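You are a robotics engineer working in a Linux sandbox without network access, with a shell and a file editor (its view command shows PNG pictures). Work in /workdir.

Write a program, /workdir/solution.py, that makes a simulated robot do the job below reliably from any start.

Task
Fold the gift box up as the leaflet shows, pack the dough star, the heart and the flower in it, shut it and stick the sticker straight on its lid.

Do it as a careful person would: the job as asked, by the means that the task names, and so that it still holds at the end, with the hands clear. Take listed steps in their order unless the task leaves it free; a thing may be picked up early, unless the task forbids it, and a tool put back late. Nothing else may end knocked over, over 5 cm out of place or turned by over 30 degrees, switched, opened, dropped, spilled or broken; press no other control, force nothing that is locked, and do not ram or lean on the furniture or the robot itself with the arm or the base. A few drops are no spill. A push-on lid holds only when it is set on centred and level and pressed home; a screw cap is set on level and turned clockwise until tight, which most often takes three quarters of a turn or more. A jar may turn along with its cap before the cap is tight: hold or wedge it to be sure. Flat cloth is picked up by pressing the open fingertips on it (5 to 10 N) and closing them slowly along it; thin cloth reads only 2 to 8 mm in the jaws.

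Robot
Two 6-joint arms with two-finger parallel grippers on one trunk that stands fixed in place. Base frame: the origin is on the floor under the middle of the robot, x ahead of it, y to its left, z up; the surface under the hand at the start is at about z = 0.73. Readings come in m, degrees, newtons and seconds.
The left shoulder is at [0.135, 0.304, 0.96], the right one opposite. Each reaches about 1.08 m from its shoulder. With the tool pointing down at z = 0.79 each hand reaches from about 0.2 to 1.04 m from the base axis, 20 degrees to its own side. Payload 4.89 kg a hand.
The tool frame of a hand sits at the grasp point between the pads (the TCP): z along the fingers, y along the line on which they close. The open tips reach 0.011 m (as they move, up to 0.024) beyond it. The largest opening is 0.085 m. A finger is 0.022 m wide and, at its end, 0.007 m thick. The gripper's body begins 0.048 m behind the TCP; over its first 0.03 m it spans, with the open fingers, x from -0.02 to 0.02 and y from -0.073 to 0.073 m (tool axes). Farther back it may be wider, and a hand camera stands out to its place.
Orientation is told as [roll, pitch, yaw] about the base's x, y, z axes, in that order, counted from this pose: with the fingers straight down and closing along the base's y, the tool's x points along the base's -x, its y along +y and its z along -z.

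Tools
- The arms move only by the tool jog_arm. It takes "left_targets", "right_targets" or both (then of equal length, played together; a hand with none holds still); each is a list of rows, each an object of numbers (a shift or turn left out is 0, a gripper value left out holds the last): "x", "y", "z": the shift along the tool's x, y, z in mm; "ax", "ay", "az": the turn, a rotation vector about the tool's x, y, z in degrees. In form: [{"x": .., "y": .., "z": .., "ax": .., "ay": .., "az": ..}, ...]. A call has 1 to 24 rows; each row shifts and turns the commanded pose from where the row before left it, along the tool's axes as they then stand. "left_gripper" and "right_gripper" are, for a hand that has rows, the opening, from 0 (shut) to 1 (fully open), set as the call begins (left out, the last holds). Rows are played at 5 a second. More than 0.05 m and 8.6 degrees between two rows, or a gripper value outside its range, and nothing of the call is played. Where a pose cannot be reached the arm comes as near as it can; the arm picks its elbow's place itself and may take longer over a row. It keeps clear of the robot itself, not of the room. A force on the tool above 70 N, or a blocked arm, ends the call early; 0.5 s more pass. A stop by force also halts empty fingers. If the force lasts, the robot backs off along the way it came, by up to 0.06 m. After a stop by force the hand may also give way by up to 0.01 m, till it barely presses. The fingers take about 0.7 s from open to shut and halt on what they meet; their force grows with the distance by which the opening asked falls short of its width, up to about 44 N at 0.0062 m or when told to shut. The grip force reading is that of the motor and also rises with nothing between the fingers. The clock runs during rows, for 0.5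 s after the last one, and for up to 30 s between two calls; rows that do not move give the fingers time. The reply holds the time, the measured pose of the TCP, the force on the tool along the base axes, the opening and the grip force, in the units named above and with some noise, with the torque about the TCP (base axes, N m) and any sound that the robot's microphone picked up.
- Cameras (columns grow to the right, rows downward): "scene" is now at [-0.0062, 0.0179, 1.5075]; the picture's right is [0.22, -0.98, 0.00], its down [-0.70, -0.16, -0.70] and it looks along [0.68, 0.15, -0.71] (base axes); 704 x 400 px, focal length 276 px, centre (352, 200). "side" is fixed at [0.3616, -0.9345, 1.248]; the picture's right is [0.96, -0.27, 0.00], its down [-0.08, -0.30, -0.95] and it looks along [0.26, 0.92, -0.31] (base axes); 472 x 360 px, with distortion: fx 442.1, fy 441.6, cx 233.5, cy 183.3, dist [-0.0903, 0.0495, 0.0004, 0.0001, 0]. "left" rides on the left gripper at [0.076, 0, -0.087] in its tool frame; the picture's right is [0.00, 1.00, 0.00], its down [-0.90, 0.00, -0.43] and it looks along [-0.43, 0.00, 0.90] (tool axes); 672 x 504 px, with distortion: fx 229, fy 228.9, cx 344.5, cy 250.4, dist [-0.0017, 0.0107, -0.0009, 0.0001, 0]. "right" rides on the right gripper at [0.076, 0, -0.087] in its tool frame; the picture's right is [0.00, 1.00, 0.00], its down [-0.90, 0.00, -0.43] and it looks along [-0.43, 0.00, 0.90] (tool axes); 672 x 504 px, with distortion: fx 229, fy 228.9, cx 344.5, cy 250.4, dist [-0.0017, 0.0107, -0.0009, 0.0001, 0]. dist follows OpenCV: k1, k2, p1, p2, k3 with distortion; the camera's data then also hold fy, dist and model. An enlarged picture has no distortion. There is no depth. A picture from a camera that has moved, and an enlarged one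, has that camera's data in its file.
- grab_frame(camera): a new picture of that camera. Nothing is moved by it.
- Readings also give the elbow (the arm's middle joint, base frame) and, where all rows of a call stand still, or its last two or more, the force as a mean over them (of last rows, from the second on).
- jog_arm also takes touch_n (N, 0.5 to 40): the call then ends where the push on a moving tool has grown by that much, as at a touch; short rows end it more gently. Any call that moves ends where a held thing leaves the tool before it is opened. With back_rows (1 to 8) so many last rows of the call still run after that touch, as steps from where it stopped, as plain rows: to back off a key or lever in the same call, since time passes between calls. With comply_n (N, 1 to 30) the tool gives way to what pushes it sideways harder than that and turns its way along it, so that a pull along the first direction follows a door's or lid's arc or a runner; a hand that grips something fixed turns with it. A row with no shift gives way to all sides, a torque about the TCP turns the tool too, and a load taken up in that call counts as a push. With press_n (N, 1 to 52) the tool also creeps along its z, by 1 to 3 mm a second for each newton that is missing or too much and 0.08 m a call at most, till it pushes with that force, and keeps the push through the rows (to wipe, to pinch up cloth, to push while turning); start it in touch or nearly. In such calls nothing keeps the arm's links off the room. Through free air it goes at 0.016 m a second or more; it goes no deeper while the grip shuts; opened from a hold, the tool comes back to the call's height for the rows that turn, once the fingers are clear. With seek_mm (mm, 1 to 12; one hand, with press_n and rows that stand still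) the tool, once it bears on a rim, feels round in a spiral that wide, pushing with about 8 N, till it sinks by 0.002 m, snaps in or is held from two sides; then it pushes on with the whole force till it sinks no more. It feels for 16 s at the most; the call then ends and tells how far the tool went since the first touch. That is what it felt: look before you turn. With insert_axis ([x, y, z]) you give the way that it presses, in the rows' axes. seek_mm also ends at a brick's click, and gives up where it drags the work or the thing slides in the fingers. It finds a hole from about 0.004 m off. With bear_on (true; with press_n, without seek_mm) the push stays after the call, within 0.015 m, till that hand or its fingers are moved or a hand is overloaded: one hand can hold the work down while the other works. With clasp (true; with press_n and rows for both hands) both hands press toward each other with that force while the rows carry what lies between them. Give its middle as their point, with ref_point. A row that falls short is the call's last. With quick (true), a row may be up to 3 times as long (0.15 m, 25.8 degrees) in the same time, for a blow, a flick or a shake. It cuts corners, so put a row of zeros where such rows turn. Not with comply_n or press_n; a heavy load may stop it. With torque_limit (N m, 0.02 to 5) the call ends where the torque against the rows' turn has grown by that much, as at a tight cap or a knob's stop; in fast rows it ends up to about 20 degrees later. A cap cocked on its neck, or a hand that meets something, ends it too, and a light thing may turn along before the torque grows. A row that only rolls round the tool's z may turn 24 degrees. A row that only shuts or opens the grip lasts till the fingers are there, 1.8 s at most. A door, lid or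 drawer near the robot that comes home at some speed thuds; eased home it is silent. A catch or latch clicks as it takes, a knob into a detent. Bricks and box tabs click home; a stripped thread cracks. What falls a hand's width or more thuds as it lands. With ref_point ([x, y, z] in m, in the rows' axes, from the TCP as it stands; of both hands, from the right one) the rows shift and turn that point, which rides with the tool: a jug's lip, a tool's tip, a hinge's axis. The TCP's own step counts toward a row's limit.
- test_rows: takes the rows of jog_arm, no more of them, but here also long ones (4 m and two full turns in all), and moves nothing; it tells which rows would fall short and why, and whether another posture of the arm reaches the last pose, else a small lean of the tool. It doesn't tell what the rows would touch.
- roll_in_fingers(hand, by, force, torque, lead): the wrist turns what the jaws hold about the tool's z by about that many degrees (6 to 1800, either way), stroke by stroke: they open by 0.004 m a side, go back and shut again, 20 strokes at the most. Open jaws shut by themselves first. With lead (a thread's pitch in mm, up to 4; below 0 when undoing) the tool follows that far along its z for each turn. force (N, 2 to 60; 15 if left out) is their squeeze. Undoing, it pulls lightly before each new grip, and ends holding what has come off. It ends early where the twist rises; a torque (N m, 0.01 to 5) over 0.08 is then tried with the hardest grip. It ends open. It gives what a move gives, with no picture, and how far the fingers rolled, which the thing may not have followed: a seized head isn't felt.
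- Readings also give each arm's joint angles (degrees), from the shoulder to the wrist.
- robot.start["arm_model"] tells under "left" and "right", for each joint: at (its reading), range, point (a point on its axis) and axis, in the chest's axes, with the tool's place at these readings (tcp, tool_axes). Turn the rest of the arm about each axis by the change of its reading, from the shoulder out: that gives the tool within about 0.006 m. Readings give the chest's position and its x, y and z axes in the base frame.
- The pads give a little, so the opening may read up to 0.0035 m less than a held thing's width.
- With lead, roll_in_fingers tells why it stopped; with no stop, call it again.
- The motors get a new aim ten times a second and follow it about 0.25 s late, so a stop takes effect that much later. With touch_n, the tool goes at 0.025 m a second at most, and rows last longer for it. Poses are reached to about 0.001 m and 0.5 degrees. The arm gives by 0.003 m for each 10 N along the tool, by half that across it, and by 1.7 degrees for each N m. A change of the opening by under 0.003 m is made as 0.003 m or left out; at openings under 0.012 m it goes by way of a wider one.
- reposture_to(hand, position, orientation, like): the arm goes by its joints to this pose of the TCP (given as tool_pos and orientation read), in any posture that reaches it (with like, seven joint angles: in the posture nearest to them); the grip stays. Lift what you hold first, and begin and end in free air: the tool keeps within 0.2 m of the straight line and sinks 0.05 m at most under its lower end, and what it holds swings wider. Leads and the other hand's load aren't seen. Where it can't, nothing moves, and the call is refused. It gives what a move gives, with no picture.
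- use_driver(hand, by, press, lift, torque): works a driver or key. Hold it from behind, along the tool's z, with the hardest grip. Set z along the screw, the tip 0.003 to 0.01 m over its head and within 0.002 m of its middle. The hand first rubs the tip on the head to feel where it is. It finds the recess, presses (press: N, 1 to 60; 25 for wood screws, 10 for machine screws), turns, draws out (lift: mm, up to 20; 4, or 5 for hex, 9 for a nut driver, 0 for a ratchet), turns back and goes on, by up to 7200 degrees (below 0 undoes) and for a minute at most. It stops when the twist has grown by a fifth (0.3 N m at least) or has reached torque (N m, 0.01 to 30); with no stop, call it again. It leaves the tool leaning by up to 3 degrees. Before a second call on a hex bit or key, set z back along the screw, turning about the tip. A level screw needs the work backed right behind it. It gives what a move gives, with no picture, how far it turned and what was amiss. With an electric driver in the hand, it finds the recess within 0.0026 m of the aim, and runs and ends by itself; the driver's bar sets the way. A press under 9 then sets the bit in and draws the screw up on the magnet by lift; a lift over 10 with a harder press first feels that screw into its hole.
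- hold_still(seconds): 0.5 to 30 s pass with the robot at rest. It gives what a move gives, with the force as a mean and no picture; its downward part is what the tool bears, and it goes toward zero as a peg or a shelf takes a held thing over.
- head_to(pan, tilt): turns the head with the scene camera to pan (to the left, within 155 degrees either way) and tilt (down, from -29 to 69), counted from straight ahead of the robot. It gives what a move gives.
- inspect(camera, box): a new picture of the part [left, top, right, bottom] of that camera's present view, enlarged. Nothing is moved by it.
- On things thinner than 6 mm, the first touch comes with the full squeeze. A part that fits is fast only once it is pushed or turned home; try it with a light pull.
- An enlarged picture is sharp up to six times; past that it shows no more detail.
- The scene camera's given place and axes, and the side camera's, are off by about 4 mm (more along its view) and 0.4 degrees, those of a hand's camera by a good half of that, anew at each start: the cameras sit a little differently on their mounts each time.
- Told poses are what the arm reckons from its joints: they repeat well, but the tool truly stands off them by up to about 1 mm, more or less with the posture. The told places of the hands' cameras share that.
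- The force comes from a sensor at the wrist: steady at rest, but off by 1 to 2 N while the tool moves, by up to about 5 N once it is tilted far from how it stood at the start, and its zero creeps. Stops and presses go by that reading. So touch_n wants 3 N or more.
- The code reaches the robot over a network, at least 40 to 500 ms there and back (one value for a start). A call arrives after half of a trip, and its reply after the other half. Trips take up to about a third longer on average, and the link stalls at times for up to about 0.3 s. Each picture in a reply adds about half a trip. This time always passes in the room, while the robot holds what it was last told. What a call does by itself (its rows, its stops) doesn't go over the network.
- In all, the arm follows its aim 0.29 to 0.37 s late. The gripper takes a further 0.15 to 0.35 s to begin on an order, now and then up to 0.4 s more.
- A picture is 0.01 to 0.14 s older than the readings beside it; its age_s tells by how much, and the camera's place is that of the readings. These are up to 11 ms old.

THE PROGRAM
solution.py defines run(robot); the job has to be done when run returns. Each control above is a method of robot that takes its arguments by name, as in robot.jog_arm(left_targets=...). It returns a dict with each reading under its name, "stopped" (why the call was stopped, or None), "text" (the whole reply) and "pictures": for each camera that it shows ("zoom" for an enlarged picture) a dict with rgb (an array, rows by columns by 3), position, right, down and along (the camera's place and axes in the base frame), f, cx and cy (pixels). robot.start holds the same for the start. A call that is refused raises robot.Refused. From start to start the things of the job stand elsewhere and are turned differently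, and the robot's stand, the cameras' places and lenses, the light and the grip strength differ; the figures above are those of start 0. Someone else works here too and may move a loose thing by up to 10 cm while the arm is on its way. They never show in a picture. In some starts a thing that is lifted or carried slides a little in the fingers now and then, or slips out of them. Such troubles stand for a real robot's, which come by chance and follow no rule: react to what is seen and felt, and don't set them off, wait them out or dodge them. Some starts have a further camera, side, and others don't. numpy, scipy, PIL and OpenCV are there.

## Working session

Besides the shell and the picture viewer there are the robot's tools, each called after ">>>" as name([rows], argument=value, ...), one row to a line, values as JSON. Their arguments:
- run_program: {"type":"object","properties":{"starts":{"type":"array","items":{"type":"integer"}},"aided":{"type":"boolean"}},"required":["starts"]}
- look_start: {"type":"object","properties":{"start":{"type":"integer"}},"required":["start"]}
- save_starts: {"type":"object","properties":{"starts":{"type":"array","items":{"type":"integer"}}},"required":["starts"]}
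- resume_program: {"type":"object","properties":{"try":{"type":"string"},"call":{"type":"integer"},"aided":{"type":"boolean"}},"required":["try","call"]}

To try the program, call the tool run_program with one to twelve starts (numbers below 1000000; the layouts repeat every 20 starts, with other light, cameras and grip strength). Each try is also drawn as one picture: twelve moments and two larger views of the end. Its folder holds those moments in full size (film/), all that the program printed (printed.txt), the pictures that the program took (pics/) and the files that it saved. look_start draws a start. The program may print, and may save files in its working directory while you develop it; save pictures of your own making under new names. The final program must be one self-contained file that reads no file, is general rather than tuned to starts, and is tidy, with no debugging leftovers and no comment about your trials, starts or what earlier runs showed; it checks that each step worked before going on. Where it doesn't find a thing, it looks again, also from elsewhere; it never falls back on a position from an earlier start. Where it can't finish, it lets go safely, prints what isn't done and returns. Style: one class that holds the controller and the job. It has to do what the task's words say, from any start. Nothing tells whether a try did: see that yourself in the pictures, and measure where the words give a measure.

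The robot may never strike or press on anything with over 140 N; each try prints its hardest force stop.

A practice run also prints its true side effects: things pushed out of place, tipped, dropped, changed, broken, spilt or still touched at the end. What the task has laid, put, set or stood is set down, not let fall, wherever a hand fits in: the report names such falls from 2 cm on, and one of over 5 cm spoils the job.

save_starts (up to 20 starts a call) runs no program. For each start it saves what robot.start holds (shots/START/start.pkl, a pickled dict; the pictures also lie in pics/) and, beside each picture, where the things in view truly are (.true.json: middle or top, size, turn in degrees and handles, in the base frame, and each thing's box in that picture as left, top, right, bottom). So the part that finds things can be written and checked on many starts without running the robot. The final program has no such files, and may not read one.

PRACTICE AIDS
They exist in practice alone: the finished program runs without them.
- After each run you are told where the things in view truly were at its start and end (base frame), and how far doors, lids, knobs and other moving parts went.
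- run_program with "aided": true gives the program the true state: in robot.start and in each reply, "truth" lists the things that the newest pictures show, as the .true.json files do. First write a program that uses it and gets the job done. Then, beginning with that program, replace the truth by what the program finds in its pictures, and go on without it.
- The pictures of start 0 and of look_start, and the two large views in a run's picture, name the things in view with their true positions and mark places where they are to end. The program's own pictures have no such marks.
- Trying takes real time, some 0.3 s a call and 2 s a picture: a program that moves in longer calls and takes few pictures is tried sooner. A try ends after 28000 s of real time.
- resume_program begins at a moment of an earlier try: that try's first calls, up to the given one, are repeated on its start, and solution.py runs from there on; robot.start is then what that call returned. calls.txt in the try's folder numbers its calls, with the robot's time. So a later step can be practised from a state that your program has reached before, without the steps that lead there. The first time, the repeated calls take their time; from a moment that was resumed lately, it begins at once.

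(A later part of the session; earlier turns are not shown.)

```bash
cd /workdir; cat my/p4.py my/p5.py
```

```text
    # ------------------------------------------------------------------ bringing the blank to the table's edge

    @staticmethod
    def placed(points, places):
        """Points of the blank at places (x and y of its middle, and its turn) in the edge's frame."""
        x, y = (np.asarray(points, float) - BLANK_MIDDLE).T[:2]
        cos, sin = cos_sin(places[..., 2:])
        return np.stack([places[..., :1] + cos * x - sin * y, places[..., 1:2] + sin * x + cos * y], axis=-1)

    def blank_place(self):
        return vector(*into(self.edge, outof(self.frame, BLANK_MIDDLE))[:2], wrapped(self.box['yaw'] - heading(self.edge[1])))

    def work_place(self):
        """The place along the edge that leaves the blank and the hands the most room."""
        now = self.blank_place()[0]
        places = np.array([(x, EDGE_GAP + BLANK_MIDDLE[1], 0) for x in now + np.arange(-300, 301, 5) if abs(x) < 200])
        costs = (self.crowding(BLANK + FINGER_ROOM, self.low_things, places) + 8 * self.crowding(HAND_ROOM, self.tall_things, places)
                 + np.abs(places[:, 0] - now) / 300 + np.maximum(np.abs(places[:, 0]) - 100, 0) / 150)
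        return places[costs.argmin()]

    def route(self, goal):
        """Places on the way to the goal, bent round the other things and keeping the blank well on the table.

        Also tells whether the way is tight.
        """
        start = self.blank_place()
        share = np.linspace(0, 1, 21)[:, None]
        bulge = np.minimum(1, 4 * np.minimum(share, 1 - share))
        turns = (0, 360 * np.sign(start[2])) if abs(start[2]) > 110 else (0,)
        shifts = np.arange(-100, 101, 20)
        routes = np.array([start + share * (goal + (0, 0, turn) - start) + bulge * (x, y, 0)
                           for turn in turns for x in shifts for y in shifts])
        near = self.low_things[np.linalg.norm(self.low_things - goal[:2], axis=1) < 420]
        crowding = self.crowding(BLANK, np.vstack([near, (0, 600)]), routes) + 8 * self.crowding(BLANK, self.tall_things, routes, 55)
        costs = crowding + np.maximum(85 - routes[..., 1], 0) / 10 + np.maximum(routes[..., 1] - 180, 0) / 40
        lengths = np.linalg.norm(np.diff(routes, axis=1) * (1, 1, 2), axis=2).sum(axis=1)
        best = (costs.sum(axis=1) + lengths / 40).argmin()
        return routes[best], crowding[best].max() > 0.5

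    def press_tracks(self, stroke):
        """The best two spots of the blank to drag it by, as the tracks that they follow; None if no pair will do."""
        tracks = self.placed(PRESS_SPOTS, stroke).swapaxes(0, 1)
        room = np.linalg.norm(tracks[:, :, None] - self.tall_things, axis=-1).min(axis=(1, 2))
        usable = (tracks[..., 1].min(axis=1) > 25) & (room > 70)
        within = {hand: [k for k in np.flatnonzero(usable) if np.linalg.norm(
            outof(self.edge, flat(tracks[k]))[:, :2] - ARM_BASE[hand], axis=1).max() < ARM_REACH] for hand in HANDS}
        best, pair = -np.inf, None
        for left in within['left']:
            for right in within['right']:
                span = tracks[right] - tracks[left]
                width, slant = np.linalg.norm(span[0]), np.degrees(np.abs(np.arctan2(span[:, 1], span[:, 0]))).max()
                off_middle = np.linalg.norm((PRESS_SPOTS[left] + PRESS_SPOTS[right]) / 2 - BLANK_MIDDLE)
                score = min(width, 300) - off_middle - slant
                if width > 180 and slant < 55 and score > best:
                    best, pair = score, {'left': tracks[left], 'right': tracks[right]}
        return pair

    def drag(self, route, tight):
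        """Slide the blank along the first part of the route under the fingertips of both hands."""
        route = route[0] + 1.25 * (route - route[0])       # the card lags behind the fingertips
        for most in (60, 32, 20)[int(tight):]:
            tracks = self.press_tracks(route[np.abs(route[:, 2] - route[0, 2]) <= most])
            if tracks:
                break
        else:
            raise RuntimeError('the blank lies where the hands cannot drag it')
        span = tracks['right'] - tracks['left']
        slants = np.degrees(np.arctan2(span[:, 1], span[:, 0]))
        paths = {hand: [compose(self.edge, (vector(*point, 0), turned('z', slant) @ tool(SIDE[hand] * 10)))
                        for point, slant in zip(tracks[hand], slants)] for hand in HANDS}
        self.move({hand: [raised(path[0], 130), raised(path[0], 25)] for hand, path in paths.items()})
        self.go('left', raised(paths['left'][0], -15), touch_n=4)
        self.aim = {hand: self.pose(hand) for hand in HANDS}
        felt = outof(self.pose('left'), FINGERTIP)[:, 2].min() - CARD
        rise = felt - self.edge[0][2]
        self.move({hand: [raised(path[0], rise)] for hand, path in paths.items()}, step=7, wait=1)
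        far = np.linalg.norm(tracks['left'][-1] - tracks['left'][0]) + np.linalg.norm(tracks['right'][-1] - tracks['right'][0])
        every = 1 if far > 200 else 2 if far > 80 else 5
        self.move({hand: [raised(pose, rise) for pose in path[::-every][::-1]] for hand, path in paths.items()}, step=15, wait=1)
        if abs(rise) > 1.5:
            self.box['z'] = felt

    def place_blank(self):
        for _ in range(14):
            self.survey()
            goal = self.work_place()
            if (np.abs(self.blank_place() - goal) < (8, 5, 2.5)).all():
                return
            self.drag(*self.route(goal))
        raise RuntimeError("the blank would not come to the table's edge")

    def calibrate(self):
        """Correct the head camera's pose by two opposite views of the blank from the left hand's camera."""
        for _ in range(3):
            before = self.frame
            seen = []
            for turn in (-90, 90):
                self.go('left', self.at(*BLANK_MIDDLE[:2], 270, tool()) if turn > 0 else self.aim['left'],
                        self.at(*BLANK_MIDDLE[:2], 270, turned('z', turn) @ tool()), wait=2)
                self.grab('left')
                view = self.zoom('left', np.vstack(self.box_faces(self.frame)), 35)
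                seen.append(self.fit_box(view, self.box, {'x': 20, 'y': 20, 'z': 5, 'yaw': 3}))
            self.go('left', self.beside('left'))
            view = self.look_at_box()
            if min(quality for _, quality in seen) > 0.4 and np.linalg.norm(self.frame[0] - before[0]) < 2:
                break
        else:
            raise RuntimeError('the hand camera does not show the blank where the head camera does')
        apparent, _ = self.fit_box(view, self.box, {'x': 10, 'y': 10, 'z': 6, 'yaw': 2, 'pitch': 0.3, 'roll': 0.3})
        self.box['yaw'] += np.mean([wrapped(box['yaw'] - self.box['yaw']) for box, _ in seen]) * 0.75
        middle = np.mean([outof(self.frame_of(box), BLANK_MIDDLE) for box, _ in seen], axis=0)
        self.box['x'], self.box['y'], _ = middle - self.frame[1] @ BLANK_MIDDLE
        place, rotation = self.frame_of(apparent)
        correction = compose(self.frame, (-place @ rotation, rotation.T))
        self.scene_correction = compose(correction, self.scene_correction)
        self.edge = compose(correction, self.edge)

    # ------------------------------------------------------------------ folding the box

    def until(self, done, action, what):
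        """Carry out an action and look at the result, again if need be."""
        for attempt in range(3):
            try:
                action(attempt)
            except RuntimeError as trouble:
                print(f'{what}: {trouble}')
                self.let_go()
            if done():
                return
        raise RuntimeError(f'{what} did not work')

    def folded(self, creases):
        """Look at creases, given with the least angle that each has to have."""
        rocking = self.box['back'] < 50
        self.box.update({name: angle + 8 for name, angle in creases.items()})
        self.look_at_box(['rock', 'back', *creases] if rocking else creases)
        return all(self.box[name] + self.box['rock'] * (name == 'back') >= angle for name, angle in creases.items())

    def start_back_crease(self, attempt):
        """Hold the back wall down and lift the base by its overhang, so that the lid end comes off the table."""
        def under_edge(angle, **options):
            return self.wedge(HALF_DEPTH, 168, angle, **options)

        presser = crosswise('left', 22, 15)
        self.move({'left': [self.at(-60, 78, 150, presser)] + [self.at(-15, 78, z, presser) for z in (60, 30, 10)],
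                   'right': [self.at(120, -110, 150, tool(15, -15)), raised(under_edge(0, push=-21), 100), under_edge(0, push=-21)]},
                  dict.fromkeys(HANDS, 0))
        self.bear_down('left', 30)
        self.go('right', *map(under_edge, (0, 5, 10, 17, 25)), step=15)
        self.go('right', *(under_edge(angle, depth=16) for angle in (35, 45, 55, 64, 50, 40, 30, 20)),
                under_edge(20, depth=16, push=-25))
        self.lift_off('left')
        self.move({'left': [self.at(-40, 50, 130, crosswise('left', 30)), self.at(-240, -20, 190, crosswise('left', 30))],
                   'right': [self.at(40, -135, 130, tool(15, -15)), self.at(230, -80, 170, tool(10, -10))]})

    def wedge(self, crease, length, angle, depth=30, push=0, lean=20):
        """The right fingers, leaning toward the robot, with their side under the overhanging edge of a panel."""
        (cos, sin), rotation = cos_sin(angle), tool(12, -lean)
        edge = vector(28, crease - length * cos + push, length * sin)
        return self.at(*(edge + depth * rotation[:, 2] + 11 * rotation[:, 0]), rotation)

    def fold_front(self, attempt):
        """Hold the base down, lift the front wall from below and lay it over well past upright."""
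        def under_edge(angle, **options):
            return self.wedge(-HALF_DEPTH, 55, angle, **options)

        def on_wall(angle):
            cos, sin = cos_sin(angle)
            return self.at(24, -HALF_DEPTH - 45 * cos - 1.5 * sin - 11, 4.5 + 45 * sin - 1.5 * cos, tool(20))

        presser = crosswise('left', 30)
        self.move({'left': [self.at(-60, 15, 130, presser)] + [self.at(-22, 15, z, presser) for z in (60, 25, 10)],
                   'right': [self.at(120, -120, 150, tool(15, -15)), raised(under_edge(0, push=-21), 130)]}, dict.fromkeys(HANDS, 0))
        self.bear_down('left', 30)
        self.go('right', under_edge(0, push=-21))
        self.go('right', *(under_edge(angle, push=1) for angle in (0, 10, 20, 30)), under_edge(45, depth=22), step=8)
        self.go('right', under_edge(60, depth=16, lean=15), under_edge(78, depth=13, lean=5),
                *map(on_wall, np.linspace(90, 144, 8)), wait=2)
        self.call('hold_still', seconds=5 + 5 * attempt)
        self.go('right', *map(on_wall, np.linspace(130, 70, 5)), self.at(40, -100, 120, tool(15)))
        self.lift_off('left')
        self.move({'left': [self.at(-60, 15, 130, presser), self.at(-240, -20, 190, presser)], 'right': [self.beside('right')]})

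    def fold_back(self, attempt):
        """Hold the right wall down, pass a finger under the lid, and lay the back wall over well past upright."""
        def behind_lid(angle, reach=54, radius=183, lean=45):
            cos, sin = cos_sin(angle)
            gap = 1.5 + 11 * sin + (36 * cos if cos > 0 else -7 * cos_sin(lean)[1] * cos)
            return self.at(-reach, HALF_DEPTH + radius * cos + gap * sin, 1.5 + radius * sin - gap * cos, tool(-lean))

        def on_wall(angle):
            cos, sin = cos_sin(angle)
            return self.at(-5, HALF_DEPTH + 40 * cos + 1.5 * sin + 11, 1.5 + 40 * sin - 1.5 * cos, tool())

        start = max(17, self.box['back'] - 15)
        presser = crosswise('right', 30)
        self.move({'right': [self.at(130, -15, z, presser) for z in (130, 45, 12)],
                   'left': [self.at(-210, 0, 170, tool(-45)), raised(behind_lid(start, 180), 100)]}, {'left': 0, 'right': 34})
        self.bear_down('right', 22)
        self.box['rock'] = 0.0
        self.go('left', raised(behind_lid(start, 150), 25), behind_lid(start, 110), behind_lid(start),
                *(behind_lid(angle) for angle in range(30, 121, 10) if angle > start))
        self.go('left', behind_lid(122, 45, 140, 35), behind_lid(125, 30, 100, 22), behind_lid(128, 15, 65, 10), on_wall(132), step=25)
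        goal = on_wall(150 + 2 * attempt)
        self.go('left', on_wall(140), wait=2)
        for _ in range(7):
            self.go('left', raised(goal, -0.3 * max(0, self.lifting_force('left'))), wait=2)
            if self.pose('left')[0][2] < goal[0][2] + 0.7:
                break
        self.call('hold_still', seconds=20)
        self.go('left', on_wall(140), on_wall(130), *(behind_lid(angle, 15, radius, 10) for angle, radius in (
            (125, 65), (120, 100), (110, 150), (100, 190), (85, 190), (70, 190), (70, 260))))
        self.lift_off('right')
        self.move({'right': [self.at(180, -15, 120, presser), self.at(260, -40, 190, presser)],
                   'left': [self.at(-230, 120, 270, tool(-10)), self.beside('left')]})

    def hold_box(self, hand, offset=30):
        """Pinch the front wall from above with this hand, and with this hand only."""
        if self.holder == hand:
            return
        self.release_box()
        pinch = self.at(SIDE[hand] * offset, -HALF_DEPTH - 1, 17, crosswise(hand, 25))
        self.go(hand, self.at(SIDE[hand] * 150, -90, 170, crosswise(hand, 25)), backed(pinch, 110), pinch, opening=47)
        self.holder = hand
        self.go(hand, pinch, opening=0, wait=5)
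        if not 1.5 < self.opening(hand) < 5:
            raise RuntimeError('the front wall is not between the fingers')
        self.box['front'] = 90.0

    def release_box(self):
        hand, self.holder = self.holder, None
        if hand:
            self.grip(hand, 34)
            self.go(hand, backed(self.aim[hand], 100), self.at(SIDE[hand] * 150, -90, 170, crosswise(hand, 25)),
                    self.at(SIDE[hand] * 260, -60, 190, crosswise(hand, 15)))
            self.look_at_box()

    def fold_ears(self, hand, attempt):
        """Sweep the two ears of one side inward with a fingertip, far enough for them to stay square."""
        side = SIDE[hand]
        self.hold_box(OTHER[hand])
        for end, name in ((-1, 'front'), (1, 'back')):
            def on_ear(angle):
                (cos, sin), share = cos_sin(angle), np.clip((angle - 30) / 100, 0, 1)
                gap = 1.5 + 11 * abs(cos) + 9 * abs(sin)
                return self.at(side * (85 + 33 * cos + gap * sin), end * (57 - 33 * sin + gap * cos), 15,
                               tool(side * (45 - 15 * share), -end * 18 * share))

            first = min(self.box[f'{hand} {name} ear'] - 22, 40)
            if self.box[f'{hand} {name} ear'] < LEAST_EAR:
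                self.go(hand, raised(backed(on_ear(first), 70), 70), raised(backed(on_ear(first), 15), 60), on_ear(first),
                        *(on_ear(angle) for angle in (-10, 10, 30, 50, 70, 90, 110, 130, 145, 160, 170) if angle > first),
                        opening=0, wait=10)
                self.go(hand, *map(on_ear, (150, 130, 110, 90, 70)), backed(on_ear(70), 130))
        self.go(hand, self.beside(hand))

    def start_side_crease(self, hand, attempt):
        """Tip the box over onto this side's flap, which then no longer lies flat on the table."""
        holder = OTHER[hand]
        self.hold_box(holder)
        pinch = self.aim[holder]
        hinge = self.at(SIDE[hand] * 88, 0, 0, np.eye(3))
        grasp = into(hinge, pinch[0]), hinge[1].T @ pinch[1]
        angles = np.linspace(0, SIDE[hand] * (54 + 4 * attempt), 7)
        tipped = [compose(compose(hinge, (vector(0, 0, 4), turned('y', angle))), grasp) for angle in angles]
        self.go(holder, *tipped, tipped[-1], *tipped[::-1], pinch, wait=1)

    def right_back_wall(self, hand):
        """Folding its ears leaves the back wall leaning; a nudge behind the lid sets it upright."""
        def behind_lid(angle):
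            cos, sin = cos_sin(angle)
            return self.touching(vector(SIDE[hand] * 30, HALF_DEPTH + 185 * cos, 185 * sin), (0, sin, -cos), tool(SIDE[hand] * 15, 25))

        start = self.box['back'] - 6
        self.go(hand, self.at(SIDE[hand] * 190, 110, 240, tool(SIDE[hand] * 15, 15)), backed(behind_lid(start), 50),
                *map(behind_lid, (start, 88, 96, 96, start)), backed(behind_lid(start), 50),
                self.at(SIDE[hand] * 210, 60, 230, tool(SIDE[hand] * 20)), opening=0)

    def fold_side(self, hand, attempt):
        """Raise the side wall, roll its lining over the ears and press its two tabs into their slots."""
        def finger(reach, z, lean=0):
            return self.at(SIDE[hand] * reach, 0, z, tool(SIDE[hand] * lean))

        def under_flap(angle, gap=0):
            (cos, sin), lean = cos_sin(angle), np.interp(angle, (20, 90), (32, 0))
            (lean_cos, lean_sin), depth = cos_sin(lean), np.interp(angle, (20, 40), (19, 24))
            return finger(88 + 115.5 * cos - depth * lean_sin + 14 * lean_cos + gap,
                          max(7, 1.5 + 115.5 * sin - depth * lean_cos - 14 * lean_sin), lean)

        def inner_finger(reach, z):
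            return finger(reach + 31, z - 2.5)

        def on_lining(angle):
            (cos, sin), radius = cos_sin(angle), 37 + angle / 15
            return inner_finger(88 - radius * sin + 1.5 * cos, 56.5 + radius * cos + 1.5 * sin)

        self.hold_box(OTHER[hand])
        if self.box['back'] < 86:
            self.right_back_wall(hand)
        start = min(self.box[f'{hand} wall'], 70)
        self.go(hand, backed(under_flap(start, 14), 120), under_flap(start, 14), under_flap(start, -2),
                *(under_flap(angle) for angle in range(30, 81, 10) if angle > start), finger(145, 86), opening=0)
        self.go(hand, inner_finger(120, 86), opening=48, wait=3)
        self.go(hand, inner_finger(108, 90), inner_finger(95, 93), *map(on_lining, range(15, 91, 15)))
        self.go(hand, inner_finger(43, 20), step=8)
        for opening, reach in ((35, 77), (24, 81), (0, 84.5)):
            self.go(hand, finger(reach, 20))
            self.grip(hand, opening)
        clicks = 0
        for z in (6, 0, -4, -8):
            clicks += self.go(hand, finger(84.5, z), wait=2).count('click')
            if clicks >= 2 or self.lifting_force(hand) > 48:
                break
        self.go(hand, finger(84.5, 14))
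        self.grip(hand, 34)
        self.go(hand, finger(84.5, 100), self.beside(hand))
        self.box.update({f'{hand} wall': 90.0, f'{hand} rim': 80.0, f'{hand} lining': 100.0})

    def fold_tuck(self, attempt):
        """Pinch the upright lid through its right wing and fold the tuck flap, but not so far that it loses its spring."""
        def on_flap(angle):
            cos, sin = cos_sin(angle)
            return self.touching(vector(15, LID_HINGE[0] - 36 * sin, LID_HINGE[1] + LID_LENGTH + 36 * cos), (0, cos, sin),
                                 tool(-25, 15 - 0.15 * angle))

        self.hold_box('left')
        pinch = self.at(53, LID_HINGE[0], LID_HINGE[1] + 72, crosswise('right', 55))
        self.go('right', backed(pinch, 150), backed(pinch, 90), pinch, opening=43)
        self.go('right', pinch, opening=0, wait=5)
        if not 1.5 < self.opening('right') < 5:
            raise RuntimeError('the lid is not between the fingers')
        self.holder = None
        self.grip('left', 34)
        self.go('left', backed(self.aim['left'], 90))
        self.go('left', self.at(-60, -50, 250, tool(-25, 15)), raised(on_flap(-20), 50),
                *map(on_flap, (-20, 0, 15, 30, 50, 70, 90, 110, 130 + 5 * attempt)), opening=0, wait=2)
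        self.go('left', *map(on_flap, (110, 90, 70, 50)), raised(on_flap(50), 50), self.at(-200, -20, 250, tool(-20)), self.beside('left'))
        self.grip('right', 30)
        self.go('right', backed(pinch, 150), self.at(260, -40, 200, crosswise('right', 30)))

    def fold_wing(self, hand, attempt):
        side = SIDE[hand]

        def on_wing(angle):
            cos, sin = cos_sin(angle)
            rotation = tool(side * np.interp(angle, (100, 170), (35, 22)), np.interp(angle, (0, 60, 110, 170), (15, 5, -15, -42)))
            return self.touching(vector(side * (77.5 + 34 * cos), LID_HINGE[0] - 34 * sin, LID_HINGE[1] + 36), (side * sin, cos, 0), rotation)

        self.hold_box(OTHER[hand], 0)
        self.go(hand, self.at(side * 190, -20, 200, tool(side * 35, 15)), backed(on_wing(-25), 110),
                *map(on_wing, (-25, 0, 15, 30, 50, 70, 90, 110, 130, 150, 160, 172)), opening=0, wait=10)
        self.go(hand, *map(on_wing, (150, 130, 110, 90, 70)), backed(on_wing(70), 100), self.beside(hand))

    def fold(self, action, creases, what, *hand):
        self.until(lambda: self.folded(creases), lambda attempt: action(*hand, attempt), what)

    def steps(self):
        yield "bring the blank to the table's edge", self.place_blank
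        yield 'calibrate the head camera', self.calibrate
        yield 'start the back crease', lambda: self.fold(self.start_back_crease, {'back': 12}, 'starting the back crease')
        yield 'fold the front wall', lambda: self.fold(self.fold_front, {'front': 72}, 'folding the front wall')
        yield 'fold the back wall', lambda: self.fold(self.fold_back, {'back': 80, 'left back ear': -30, 'right back ear': -30}, 'folding the back wall')
        for hand in ('right', 'left'):
            yield f'fold the {hand} ears', lambda: self.fold(self.fold_ears, {f'{hand} front ear': LEAST_EAR, f'{hand} back ear': LEAST_EAR}, 'ears', hand)
        for hand in HANDS:
            yield f'start the {hand} crease', lambda: self.fold(self.start_side_crease, {f'{hand} wall': 12}, 'side crease', hand)
            yield f'fold the {hand} side', lambda: self.fold(self.fold_side, {f'{hand} wall': 80, f'{hand} lining': 80}, 'side', hand)
        yield 'fold the tuck', lambda: self.fold(self.fold_tuck, {'tuck': 50}, 'tuck')
        for hand in ('right', 'left'):
            yield f'fold the {hand} wing', lambda: self.fold(self.fold_wing, {f'{hand} wing': 75}, 'wing', hand)
```

```bash
cd /workdir; cat my/dev.py my/mk my/l; sed -n 150,262p my/st.py
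```

```text
# ======================= DEV HARNESS
import pickle, base64, time, traceback
np.set_printoptions(precision=1,suppress=True,linewidth=200)
def print(*a): open('log.txt','a').write(' '.join(map(str,a))+'\n')
NM={'front wall':'front','back wall':'back','lid':'lid','tuck flap':'tuck'}
for h in HANDS: NM.update({f'{h} front ear':f'{h} front ear',f'{h} back ear':f'{h} back ear',f'{h} outer wall':f'{h} wall',f'{h} wall top':f'{h} rim',f'{h} inner wall':f'{h} lining',f'{h} lid wing':f'{h} wing'})
AB={v:(v if ' ' not in v else v[0].upper()+(v.split()[1][0]+'e' if 'ear' in v else v.split()[1][:3])) for v in NM.values()}
def f1(v): return '('+','.join(f'{x:.1f}' for x in v)+')'
class Dev(GiftBoxJob):
    def __init__(s,robot):
        s.T={}; s.fresh=set(); s.calls=0; s.np=0; s.tag=''; s.verbose=False; s.fmax=0; s.last={}
        super().__init__(robot)
    def call(s,control,**k):
        r=super().call(control,**k); s.calls+=1
        t=r.get('truth')
        if t:
            t=t.get('things',t) if isinstance(t,dict) else t
            s.fresh={e['name'] for e in t}; s.T.update({e['name']:e for e in t})
        if control=='jog_arm':
            who=sys._getframe(1)
            while who.f_code.co_name in('move','go','grip','call','lift_off'): who=who.f_back
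            x=[l for l in r['text'].split('\n') if ('short' in l or 'heard' in l or 'stopped' in l) and 'force on the tool changed' not in l]
            F=max(np.linalg.norm(r[h+'_ft_force']) for h in HANDS)
            if x or s.verbose or F>42:
                print(f'   #{s.calls} {who.f_code.co_name}:{who.f_lineno}',s.hands([h for h in HANDS if h+'_targets' in k]),*[l[:150] for l in x],s.angles() if s.verbose else '')
        if control in('inspect','grab_frame'):
            s.np+=1; pic=list(r['pictures'].values())[0]
            pickle.dump((pic,dict(s.T),s.state()|dict(reading={a:b for a,b in s.reading.items() if a not in('pictures','truth')}),k['camera']),open(f'p{s.np:03d}_{s.tag}.pkl','wb'))
        return r
    def hands(s,hs):
        return ' '.join(f"{h[0].upper()}{f1(into(s.frame,s.pose(h)[0]))} F{f1(np.array(s.reading[h+'_ft_force'])@s.frame[1])} o{s.opening(h):.1f}" for h in hs)
    def true(s):
        b={v:s.T['gift box '+k]['now'] for k,v in NM.items() if 'gift box '+k in s.T}
        return b
    def angles(s):
        t=s.true(); o=' '.join(f'{AB[k]}={v:.0f}' for k,v in t.items() if abs(v-s.last.get(k,0))>2.5)
        s.last.update({k:v for k,v in t.items() if abs(v-s.last.get(k,0))>2.5}); return o
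    def err(s):
        e=s.T.get('gift box')
        return 'err'+f1([*into(s.frame,1000*np.array(e['centre']))[:2],wrapped(e['yaw']-s.box['yaw'])]) if e else ''
    def fit_box(s,*a,**k):
        b,s.q=super().fit_box(*a,**k); return b,s.q
    def look_at_box(s,creases=None,*a,**k):
        old=s.frame; v=super().look_at_box(creases,*a,**k); t=s.true()
        print(f"  look q{s.q:.2f} mv{f1([*into(old,s.frame[0])[:2],wrapped(s.box['yaw']-heading(old[1]))])}",s.err(),' '.join(f"{AB.get(n,n)} {s.box[n]:.0f}/{t.get(n,np.nan):.0f}" for n in creases or ()),'|',s.angles())
        return v
    def state(s): return {k:v for k,v in s.__dict__.items() if k not in('robot','reading','T','fresh','verbose','frames') and not callable(v)}|dict(frames={c:{**v,'rgb':np.zeros(v['rgb'].shape[:2]+(0,))} for c,v in s.frames.items()})
import sys,zlib
def run(robot):
    j=Dev(robot); first=0
    if STATE:
        j.__dict__.update(pickle.loads(zlib.decompress(base64.b64decode(STATE)))); first=j.index
    for i,(name,step) in enumerate(j.steps()):
        if i<first: continue
        j.index=i; j.tag=''.join(w[:4] for w in name.split() if w not in('the','fold','to'))[:12]; pickle.dump(j.state(),open(f'state{i}.pkl','wb'))
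        if i>=LAST: break
        j.verbose=i in VERBOSE
        print(f"[{i}] {name} #{j.calls} t={j.reading['t']:.0f}",j.err())
        try: step()
        except (RuntimeError,robot.Refused) as e:
            print('FAILED',e); break
        except Exception:
            print(traceback.format_exc()); break
    print(f"end #{j.calls} t={j.reading['t']:.0f}",j.err())
#!/usr/bin/env python3
# mk [last=N] [from=RUN:STEP] [v=1,2]  -> dev solution.py ; mk final -> real one
import sys,os,glob,pickle,zlib,base64
os.chdir('/workdir'); a=dict(x.split('=') if '=' in x else (x,1) for x in sys.argv[1:])
src=''.join(open(f'my/{n}.py').read() for n in ('p1','p2','p3','p3b','p4','p5','p6','p7','p8') if os.path.exists(f'my/{n}.py'))
open('my/sol.py','w').write(src)
if 'final' not in a:
    st=''
    if 'from' in a:
        r,k=a['from'].split(':'); r,_,s=r.partition('_'); d=glob.glob(f'runs/{int(r):03d}_*{"start"+s if s else ""}')[0]; b=open(f'{d}/state{k}.pkl','rb').read()
        st=base64.b64encode(zlib.compress(b)).decode(); print('resume',os.path.basename(d),'call',pickle.loads(b)['calls'])
    src+=open('my/dev.py').read()+(open('my/x.py').read() if 'x' in a else '')+f"\nSTATE='{st}'\nLAST={a.get('last',99)}\nVERBOSE=[{a.get('v','')}]\n"
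compile(src,'s','exec'); open('solution.py','w').write(src)
#!/bin/bash
# l [n]: logs of the last n runs ; l -r 41: that run
if [ "$1" = -r ]; then cat /workdir/runs/$(printf %03d $2)_*/log.txt; exit; fi
for d in $(ls -d /workdir/runs/$(ls /workdir/runs | tail -1 | cut -c1-3)_*$1); do echo "== $(basename $d)"; cat $d/log.txt; done
def back(pose,k): return pose[0]-pose[1][:,2]*k,pose[1]
YH=57.5; ZH=56.5
def st_tuck(d):
    R=slab('right',55); pin=T(d,53,YH,ZH+72,R)
    d.move(right=[back(pin,130),back(pin,90)],gr=0.5); d.move(right=pin); d.move(right=pin,gr=0,wait=5); d.log('lidpinch')
    unpinch(d,'left')
    def at(t,r=36):
        c,s=cs(t); return touch(d,[15,YH-r*s,ZH+109.5+r*c],[0,c,s],leans(-25,15-t*0.15,[-1,0,0]))
    up=lambda p,k:(p[0]+V(0,0,k),p[1])
    d.move(left=[T(d,-60,-50,250,at(0)[1]@np.eye(3) if 0 else leans(-25,15,[-1,0,0])),up(at(-20),50),at(-20)],gl=0); d.log('behind')
    d.move(left=[at(t) for t in (0,15,30)]); d.log('t30')
    d.move(left=[at(t) for t in (50,70,90)]); d.log('t90')
    d.move(left=[at(t) for t in (110,130)],wait=2); d.log('t130')
    d.move(left=[at(t) for t in (110,90,70,50)]+[up(at(50),50)]); d.log('rel')
    d.zoom('scene',d.Bp+V(0,0,100),250,'tuck')
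def st_wing(d,h,top=172):
    sg=SG[h]
    def at(f,r=34):
        c,s=cs(f); R=leans(sg*np.interp(f,[0,100,170],[35,35,22]),np.interp(f,[0,60,110,170],[15,5,-15,-42]),[-1,0,0])
        return touch(d,[sg*(77.5+r*c),YH-r*s,ZH+36],[sg*s,c,0],R)
    d.move(**{h:[T(d,sg*190,-20,200,leans(sg*35,15,[-1,0,0])),back(at(-25),110),at(-25)]},**G(h,0)); d.log('behind',[h])
    d.move(**{h:[at(f) for f in (0,15,30)]}); d.log('w30',[h])
    d.move(**{h:[at(f) for f in (50,70,90)]}); d.log('w90',[h])
    d.move(**{h:[at(f) for f in (110,130,150,160,top)]},wait=10); d.log('wtop',[h])
    d.zoom('scene',d.Bp+V(0,0,100),250,'wing')
    d.move(**{h:[at(f) for f in (150,130,110,90,70)]+[back(at(70),100)]}); d.log('rel',[h])
def st_shut(d):
    RH=leans(-25,-15,[-1,0,0])
    d.move(left=[T(d,-45,-60,110,RH),T(d,-45,-60,64,RH)],gl=0,wait=2); bear(d,'left',22); d.log('hold')
    w=28; X=30
    def at(a,t=116,tau=None):
        tau=a*0.5 if tau is None else tau
        c,s=cs(a); cf,sf=cs(a+t); ct,st=cs(tau)
        H=V(YH-109.5*s,ZH+109.5*c); U=H+1.5*V(c,s); D=H+1.5*V(cf,sf)
        al,be=np.linalg.solve(np.column_stack([V(s,-c),V(sf,-cf)]),w*V(ct,st)-(U-D))
        m=U+al*V(s,-c)-w/2*V(ct,st)
        R=rot('x',tau)@slab('right',10)
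        return T(d,X,m[0],m[1],R)
    sh=lambda p,y,z:(p[0]+d.BR@V(0,y,z),p[1])
    d.move(right=[sh(at(0),4,100),sh(at(0),4,50)],gr=w/85); d.log('over')
    d.move(right=[sh(at(0),4,25),at(0)],step=10); d.log('straddle')
    for a in (20,40,55,62,68,72):
        d.move(right=[at(a-10),at(a)] if a<45 else at(a),step=10); d.log(f'a{a}')
    d.zoom('scene',d.Bp+V(0,0,50),200,'shut')
    d.sync('left'); d.move(left=[T(d,-45,-66,68,RH),T(d,-70,-110,90,RH),T(d,-200,-110,200,RH)]); d.log('off')
    p=at(72)
    for y,z in ((-10,0),(-18,0),(-18,-10),(-18,-20),(-18,-27),(-18,-32)):
        d.move(right=sh(p,y,z),step=6,wait=2); d.log(f'{y},{z}',['right'])
        if d.force('right')[2]>10: break
    d.zoom('scene',d.Bp+V(0,0,50),200,'shut')
    d.move(right=[sh(p,y-3,0)],step=6); d.log('up',['right'])
    d.move(right=[sh(p,-30,60),T(d,200,-100,220,p[1]@np.eye(3) if 0 else slab('right',20))]); d.log('rel',[])
    d.hold(20); d.log('later',[])
    d.zoom('scene',d.Bp+V(0,0,50),200,'shut')
def st_home(d,h='left'):
    R=blade((SG[h],0),10)
    d.move(**{h:[T(d,0,-30,120,R),T(d,0,-30,75,R)]},**G(h,0))
    d.move(**{h:T(d,0,-30,50,R)},step=5,wait=2); d.log('home',[h])
    d.move(**{h:[T(d,0,-30,75,R),T(d,SG[h]*120,-30,170,R)]}); d.log('up',[h])
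def sticker(d):
    e=d.T['sticker']; return ' '.join(f'{k}={v}' for k,v in e.items() if k not in('name','box'))
def st_peel(d):
    e=d.T['sticker']; print(sticker(d)); Sp=V(*e['centre'])*1000; SR=rot('z',e['yaw'])
    R=rot('x',50)@slab('right',0)
    P=lambda y,z:(Sp+SR@tip([0,y,z],R)[0],SR@R)
    d.move(right=[P(-70,100),P(-50,0)],gr=0.42); d.move(right=P(-9,0),step=15,wait=1); d.log('at',['right'])
    d.zoom('side',Sp,70,'at')
    d.move(right=P(-9,0),gr=0,wait=6); d.log('shut',['right']); print(sticker(d))
    d.zoom('side',Sp,70,'shut')
    for y,z in ((-9,8),(-12,20),(-15,35),(-20,60)):
        d.move(right=P(y,z),step=5,wait=1); d.log(f'z{z}',['right']); print(sticker(d))
        if z in(20,60): d.zoom('side',Sp+V(0,0,z/2),70,'peel')
    d.grab('right','held'); d.zoom('scene',Sp+V(0,0,50),100,'held')
def stk(d):
    e=d.T['sticker']; return f"   S{f1(d.BR.T@(V(*e['centre'])*1000-d.Bp))} yaw {e['yaw']} tilt {e['tilt']} z {e['foot_top_z']} {'sticker' in d.fresh}"
def st_stick(d):
    X=18; ZL=57; R=rot('x',50)@slab('right',0)
    P=lambda y,z:T(d,X,y,ZL+z,R)
    RL=leans(-25,10,[-1,0,0]); Q=lambda x,y,z,R=RL:touch(d,[x,y,ZL+z],[0,0,1],R,0)
    d.move(right=[P(-3,80),P(-3,30)],left=[Q(-80,30,100),Q(-60,20,50)],wait=1,gl=0); d.log('above'); print(stk(d))
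    for y,z in ((-3,22),(-6,16),(-8.5,10),(-9.5,7)):
        d.move(right=P(y,z),step=3,wait=1); d.log(f'z{z}',['right']); print(stk(d))
    d.zoom('side',d.Bp+V(0,0,60),90,'laid')
    d.move(left=[Q(X,12,30),Q(X,12,6)]); d.move(left=Q(X,12,-3),step=3,wait=2); d.log('pin'); print(stk(d))
    d.move(right=P(-9.5,10),gr=0.1,wait=4); d.log('open'); print(stk(d))
    d.zoom('side',d.Bp+V(0,0,60),90,'open')
    for y in (-16,-24,-40):
        d.move(right=P(y,10),step=3,wait=1); d.log(f'y{y}'); print(stk(d))
    d.zoom('side',d.Bp+V(0,0,60),90,'out')
    d.move(right=[P(-70,40),T(d,220,-100,200,R)],left=[Q(X,12,20),Q(-150,12,100)]); d.log('away'); print(stk(d))
    d.zoom('side',d.Bp+V(0,0,60),90,'away'); d.zoom('scene',d.Bp+V(0,0,60),120,'away')
def pc(d):
    return '   '+' '.join(f"{n[-4:]}{f1(d.BR.T@(V(*d.T[n]['centre'])*1000-d.Bp))}y{d.T[n]['yaw']:.0f}t{d.T[n]['tilt']}" for n in('dough star','heart','flower') if n in d.fresh)
def st_pack(d,name,dyaw,w,x,y,tilt):
    e=d.T[name]; Pp=V(*e['centre'])*1000; Pp[2]=730; PR=rot('z',dyaw)
    R=blade((0,-1),tilt); ct,st=cs(tilt)
    zt=2+11*st+2.5     # tip centre height; its low corner clears the table
    def G_(z,back=0): 
        p=V(0,-2,z)+V(0,0,0); return p-R[:,2]*(TIP-2.5+back),R
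    P=lambda z,b=0:(Pp+PR@G_(z,b)[0],PR@R)
    d.move(left=[P(160)],gl=(w+22)/85,wait=2); d.grab('left',name[-4:])
    d.move(left=[P(40),P(zt)],wait=1); d.move(left=P(zt),gl=0,wait=6); d.log('grip',['left']); print(pc(d),d.r['left_gripper_force'])
    w=d.r['left_opening']*1000
    Q=lambda z,b=0,x=x,y=y:d.W(V(x,y,0)+G_(z,b)[0],R)
    d.move(left=[P(110),Q(100,0,-130,-30),Q(95,0,x,-20),Q(zt+3+25)]); d.log('over',['left']); print(pc(d))
    d.move(left=Q(zt+3.5),step=8,wait=1); d.log('down',['left']); print(pc(d))
    d.move(left=Q(zt+3.5),gl=(w+9)/85,wait=4); d.log('open',['left']); print(pc(d))
    d.move(left=[Q(zt+25),Q(zt+25,90)]); d.log('up',['left']); print(pc(d))
def st_shove(d):
    R=blade((0,-1),22)
    d.move(left=[back(T(d,28,20,40,R),90)],gl=0); d.move(left=[T(d,28,20,40,R),T(d,28,20,11,R)])
    d.move(left=T(d,-11,20,11,R),step=8,wait=1); d.log('shove',['left']); print(pc(d))
    d.move(left=[T(d,-5,20,13,R),back(T(d,-5,20,25,R),100)])
```

>>> run_program(starts=[10,11,12], aided=true)

```text
start 10: the program ran to its end; ended at 5 s after 2 calls; force stops 0; side effects: none; picture: runs/044_start10/film.png
truly, at the start (base frame, m): gift box middle [0.664, 0.054, 0.731], turned -107.0 degrees; dough star middle [0.834, 0.434, 0.739], turned 124.0 degrees; gift box inside top [0.668, 0.053, 0.733], turned -107.0 degrees; heart middle [0.78, 0.271, 0.739], turned 62.0 degrees; flower middle [0.92, 0.309, 0.739], turned -65.0 degrees; sticker middle [0.738, -0.282, 0.805], turned -83.0 degrees; gift box right inner wall middle [0.611, -0.115, 0.731], turned to 0.0 degrees (shut 90.0, open 0.0); gift box right wall top middle [0.62, -0.086, 0.731], turned to 0.0 degrees (shut 90.0, open 0.0); gift box right outer wall middle [0.629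, -0.057, 0.731], turned to -0.0 degrees (shut 90.0, open 0.0); gift box right front ear middle [0.552, -0.026, 0.731], turned to -0.0 degrees (shut 90.0, open 0.0); gift box right back ear middle [0.71, -0.076, 0.731], turned to 0.0 degrees (shut 90.0, open 0.0); dough bead middle [0.76, 0.535, 0.748], turned 90.0 degrees; leg piece middle [0.679, 0.549, 0.735], turned 25.0 degrees; gift box front wall middle [0.584, 0.079, 0.731], turned to 0.0 degrees (shut 90.0, open 0.0); gift box right lid wing middle [0.795, -0.089, 0.731], turned to 0.0 degrees (shut 90.0, open 0.0); gift box back wall middle [0.744, 0.029, 0.731], turned to -0.0 degrees (shut 90.0, open 0.0)
truly, at the end (base frame, m): gift box middle [0.664, 0.054, 0.731], turned -107.0 degrees; dough star middle [0.834, 0.434, 0.739], turned 124.0 degrees; gift box inside top [0.668, 0.053, 0.733], turned -107.0 degrees; heart middle [0.78, 0.271, 0.739], turned 62.0 degrees; flower middle [0.92, 0.309, 0.739], turned -65.0 degrees; sticker middle [0.738, -0.282, 0.805], turned -83.0 degrees; dough bead middle [0.68, 0.65, 0.748], turned 90.0 degrees; leg piece middle [0.679, 0.549, 0.735], turned 25.0 degrees; yellow two-by-three brick middle [0.679, -0.497, 0.742], turned 90.0 degrees; black round brick middle [0.668, -0.439, 0.742], turned 90.0 degrees; dough bead middle [0.67, 0.74, 0.748], turned 90.0 degrees; black round brick middle [0.667, -0.386, 0.742], turned -92.0 degrees; dough bead middle [0.76, 0.535, 0.748], turned 90.0 degrees; white two-by-two brick middle [0.743, -0.49, 0.742], turned 90.0 degrees; yellow two-by-four brick middle [0.743, -0.415, 0.742], turned -92.0 degrees
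truly, parts that move: gift box right inner wall turns from 90 (shut) to 0 (open) degrees: 0 at the start, 0 to 0 on the way, 0 at the end; gift box right wall top turns from 90 (shut) to 0 (open) degrees: 0 at the start, 0 to 0 on the way, 0 at the end; gift box right outer wall turns from 90 (shut) to 0 (open) degrees: -0 at the start, -0 to -0 on the way, -0 at the end; gift box right front ear turns from 90 (shut) to 0 (open) degrees: -0 at the start, -0 to -0 on the way, -0 at the end; gift box right back ear turns from 90 (shut) to 0 (open) degrees: 0 at the start, 0 to 0 on the way, 0 at the end; gift box front wall turns from 90 (shut) to 0 (open) degrees: 0 at the start, 0 to 0 on the way, 0 at the end; gift box right lid wing turns from 90 (shut) to 0 (open) degrees: 0 at the start, 0 to 0 on the way, 0 at the end; gift box back wall turns from 90 (shut) to 0 (open) degrees: -0 at the start, -0 to -0 on the way, -0 at the end

start 11: the program ran to its end; ended at 5 s after 2 calls; force stops 0; side effects: none; picture: runs/044_start11/film.png
truly, at the start (base frame, m): gift box middle [0.529, 0.006, 0.731], turned -147.0 degrees; dough star middle [0.695, 0.384, 0.739], turned -159.0 degrees; gift box inside top [0.531, 0.003, 0.733], turned -147.0 degrees; heart middle [0.437, 0.209, 0.739], turned -143.0 degrees; flower middle [0.577, 0.302, 0.739], turned 152.0 degrees; sticker middle [0.535, -0.294, 0.805], turned -125.0 degrees; dough bead middle [0.56, 0.485, 0.748], turned 90.0 degrees; tail knob middle [0.66, 0.485, 0.747], turned -90.0 degrees; leg piece middle [0.479, 0.499, 0.735], turned 25.0 degrees; dough bead middle [0.48, 0.6, 0.748], turned 90.0 degrees; gift box back wall middle [0.575, -0.065, 0.731], turned to -0.0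 degrees (shut 90.0, open 0.0); gift box lid middle [0.619, -0.134, 0.731], turned to -0.0 degrees (shut 90.0, open 0.0); gift box right back ear middle [0.482, -0.123, 0.731], turned to 0.0 degrees (shut 90.0, open 0.0); gift box right lid wing middle [0.538, -0.187, 0.731], turned to 0.0 degrees (shut 90.0, open 0.0); gift box right outer wall middle [0.431, -0.057, 0.731], turned to -0.0 degrees (shut 90.0, open 0.0); gift box left back ear middle [0.666, -0.004, 0.731], turned to 0.0 degrees (shut 90.0, open 0.0)
truly, at the end (base frame, m): gift box middle [0.529, 0.006, 0.731], turned -147.0 degrees; dough star middle [0.695, 0.384, 0.739], turned -159.0 degrees; gift box inside top [0.531, 0.003, 0.733], turned -147.0 degrees; heart middle [0.437, 0.209, 0.739], turned -143.0 degrees; flower middle [0.577, 0.302, 0.739], turned 152.0 degrees; sticker middle [0.535, -0.294, 0.805], turned -125.0 degrees; dough bead middle [0.48, 0.6, 0.748], turned 90.0 degrees; yellow two-by-three brick middle [0.479, -0.547, 0.742], turned 90.0 degrees; white two-by-two brick middle [0.543, -0.541, 0.742], turned 90.0 degrees; dough bead middle [0.47, 0.69, 0.748], turned 90.0 degrees; black round brick middle [0.468, -0.489, 0.742], turned 90.0 degrees; leg piece middle [0.479, 0.499, 0.735], turned 25.0 degrees; dough bead middle [0.56, 0.485, 0.748], turned 90.0 degrees; yellow two-by-four brick middle [0.543, -0.465, 0.742], turned -92.0 degrees; red two-by-three brick middle [0.604, -0.516, 0.742], turned 90.0 degrees; black round brick middle [0.467, -0.437, 0.742], turned -92.0 degrees
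truly, parts that move: gift box back wall turns from 90 (shut) to 0 (open) degrees: -0 at the start, -0 to -0 on the way, -0 at the end; gift box lid turns from 90 (shut) to 0 (open) degrees: -0 at the start, -0 to -0 on the way, -0 at the end; gift box right back ear turns from 90 (shut) to 0 (open) degrees: 0 at the start, 0 to 0 on the way, 0 at the end; gift box right lid wing turns from 90 (shut) to 0 (open) degrees: 0 at the start, 0 to 0 on the way, 0 at the end; gift box right outer wall turns from 90 (shut) to 0 (open) degrees: -0 at the start, -0 to -0 on the way, -0 at the end; gift box left back ear turns from 90 (shut) to 0 (open) degrees: 0 at the start, 0 to 0 on the way, 0 at the end

start 12: the program ran to its end; ended at 4 s after 2 calls; force stops 0; side effects: none; picture: runs/044_start12/film.png
truly, at the start (base frame, m): gift box middle [0.632, -0.092, 0.731], turned 54.0 degrees; dough star middle [0.821, 0.26, 0.739], turned 106.0 degrees; gift box inside top [0.628, -0.09, 0.733], turned 54.0 degrees; heart middle [0.667, 0.266, 0.739], turned -159.0 degrees; flower middle [0.598, 0.192, 0.739], turned 103.0 degrees; sticker middle [0.622, -0.387, 0.805], turned -59.0 degrees; sticker feeder middle [0.673, -0.356, 0.767], turned -59.0 degrees; gift box left inner wall middle [0.526, -0.235, 0.731], turned to 0.0 degrees (shut 90.0, open 0.0); gift box left wall top middle [0.544, -0.21, 0.731], turned to 0.0 degrees (shut 90.0, open 0.0); gift box left front ear middle [0.633, -0.229, 0.731], turned to -0.0 degrees (shut 90.0, open 0.0); gift box left outer wall middle [0.563, -0.185, 0.731], turned to -0.0 degrees (shut 90.0, open 0.0); gift box left back ear middle [0.5, -0.131, 0.731], turned to 0.0 degrees (shut 90.0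, open 0.0); dough bead middle [0.66, 0.435, 0.748], turned 90.0 degrees; black round brick middle [0.567, -0.487, 0.742], turned -92.0 degrees; gift box front wall middle [0.699, -0.142, 0.731], turned to 0.0 degrees (shut 90.0, open 0.0); leg piece middle [0.579, 0.449, 0.735], turned 25.0 degrees
truly, at the end (base frame, m): gift box middle [0.632, -0.092, 0.731], turned 54.0 degrees; dough star middle [0.821, 0.26, 0.739], turned 106.0 degrees; gift box inside top [0.628, -0.09, 0.733], turned 54.0 degrees; heart middle [0.667, 0.266, 0.739], turned -159.0 degrees; flower middle [0.598, 0.192, 0.739], turned 103.0 degrees; sticker middle [0.622, -0.387, 0.805], turned -59.0 degrees; dough bead middle [0.58, 0.55, 0.748], turned 90.0 degrees; dough bead middle [0.57, 0.64, 0.748], turned 90.0 degrees; black round brick middle [0.568, -0.539, 0.742], turned 90.0 degrees; yellow two-by-three brick middle [0.579, -0.597, 0.742], turned 90.0 degrees; black round brick middle [0.567, -0.487, 0.742], turned -92.0 degrees; white two-by-two brick middle [0.643, -0.591, 0.742], turned 90.0 degrees; yellow two-by-four brick middle [0.643, -0.515, 0.742], turned -92.0 degrees; leg piece middle [0.579, 0.449, 0.735], turned 25.0 degrees; leg piece middle [0.579, 0.742, 0.735], turned -20.0 degrees; dough bead middle [0.66, 0.435, 0.748], turned 90.0 degrees
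truly, parts that move: gift box left inner wall turns from 90 (shut) to 0 (open) degrees: 0 at the start, 0 to 0 on the way, 0 at the end; gift box left wall top turns from 90 (shut) to 0 (open) degrees: 0 at the start, 0 to 0 on the way, 0 at the end; gift box left front ear turns from 90 (shut) to 0 (open) degrees: -0 at the start, -0 to -0 on the way, -0 at the end; gift box left outer wall turns from 90 (shut) to 0 (open) degrees: -0 at the start, -0 to -0 on the way, -0 at the end; gift box left back ear turns from 90 (shut) to 0 (open) degrees: 0 at the start, 0 to 0 on the way, 0 at the end; gift box front wall turns from 90 (shut) to 0 (open) degrees: 0 at the start, 0 to 0 on the way, 0 at the end
```

```bash
cd /workdir; my/l 10 | tail -12; sed -i 's/def look_at_box(s,creases=None/def look_at_box(s,creases=()/' my/dev.py; my/mk last=14
```

```text
  File "solution.py", line 489, in survey
    self.look_at_box()
    ~~~~~~~~~~~~~~~~^^
  File "solution.py", line 952, in look_at_box
    old=s.frame; v=super().look_at_box(creases,*a,**k); t=s.true()
                   ~~~~~~~~~~~~~~~~~~~^^^^^^^^^^^^^^^^
  File "solution.py", line 467, in look_at_box
    ranges.update({name: (0, 36) if name == 'rock' else (-30, 120) for name in creases})
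                                                                               ^^^^^^^
TypeError: 'NoneType' object is not iterable

end #2 t=4 err(-0.8,-11.7,-1.0)
```

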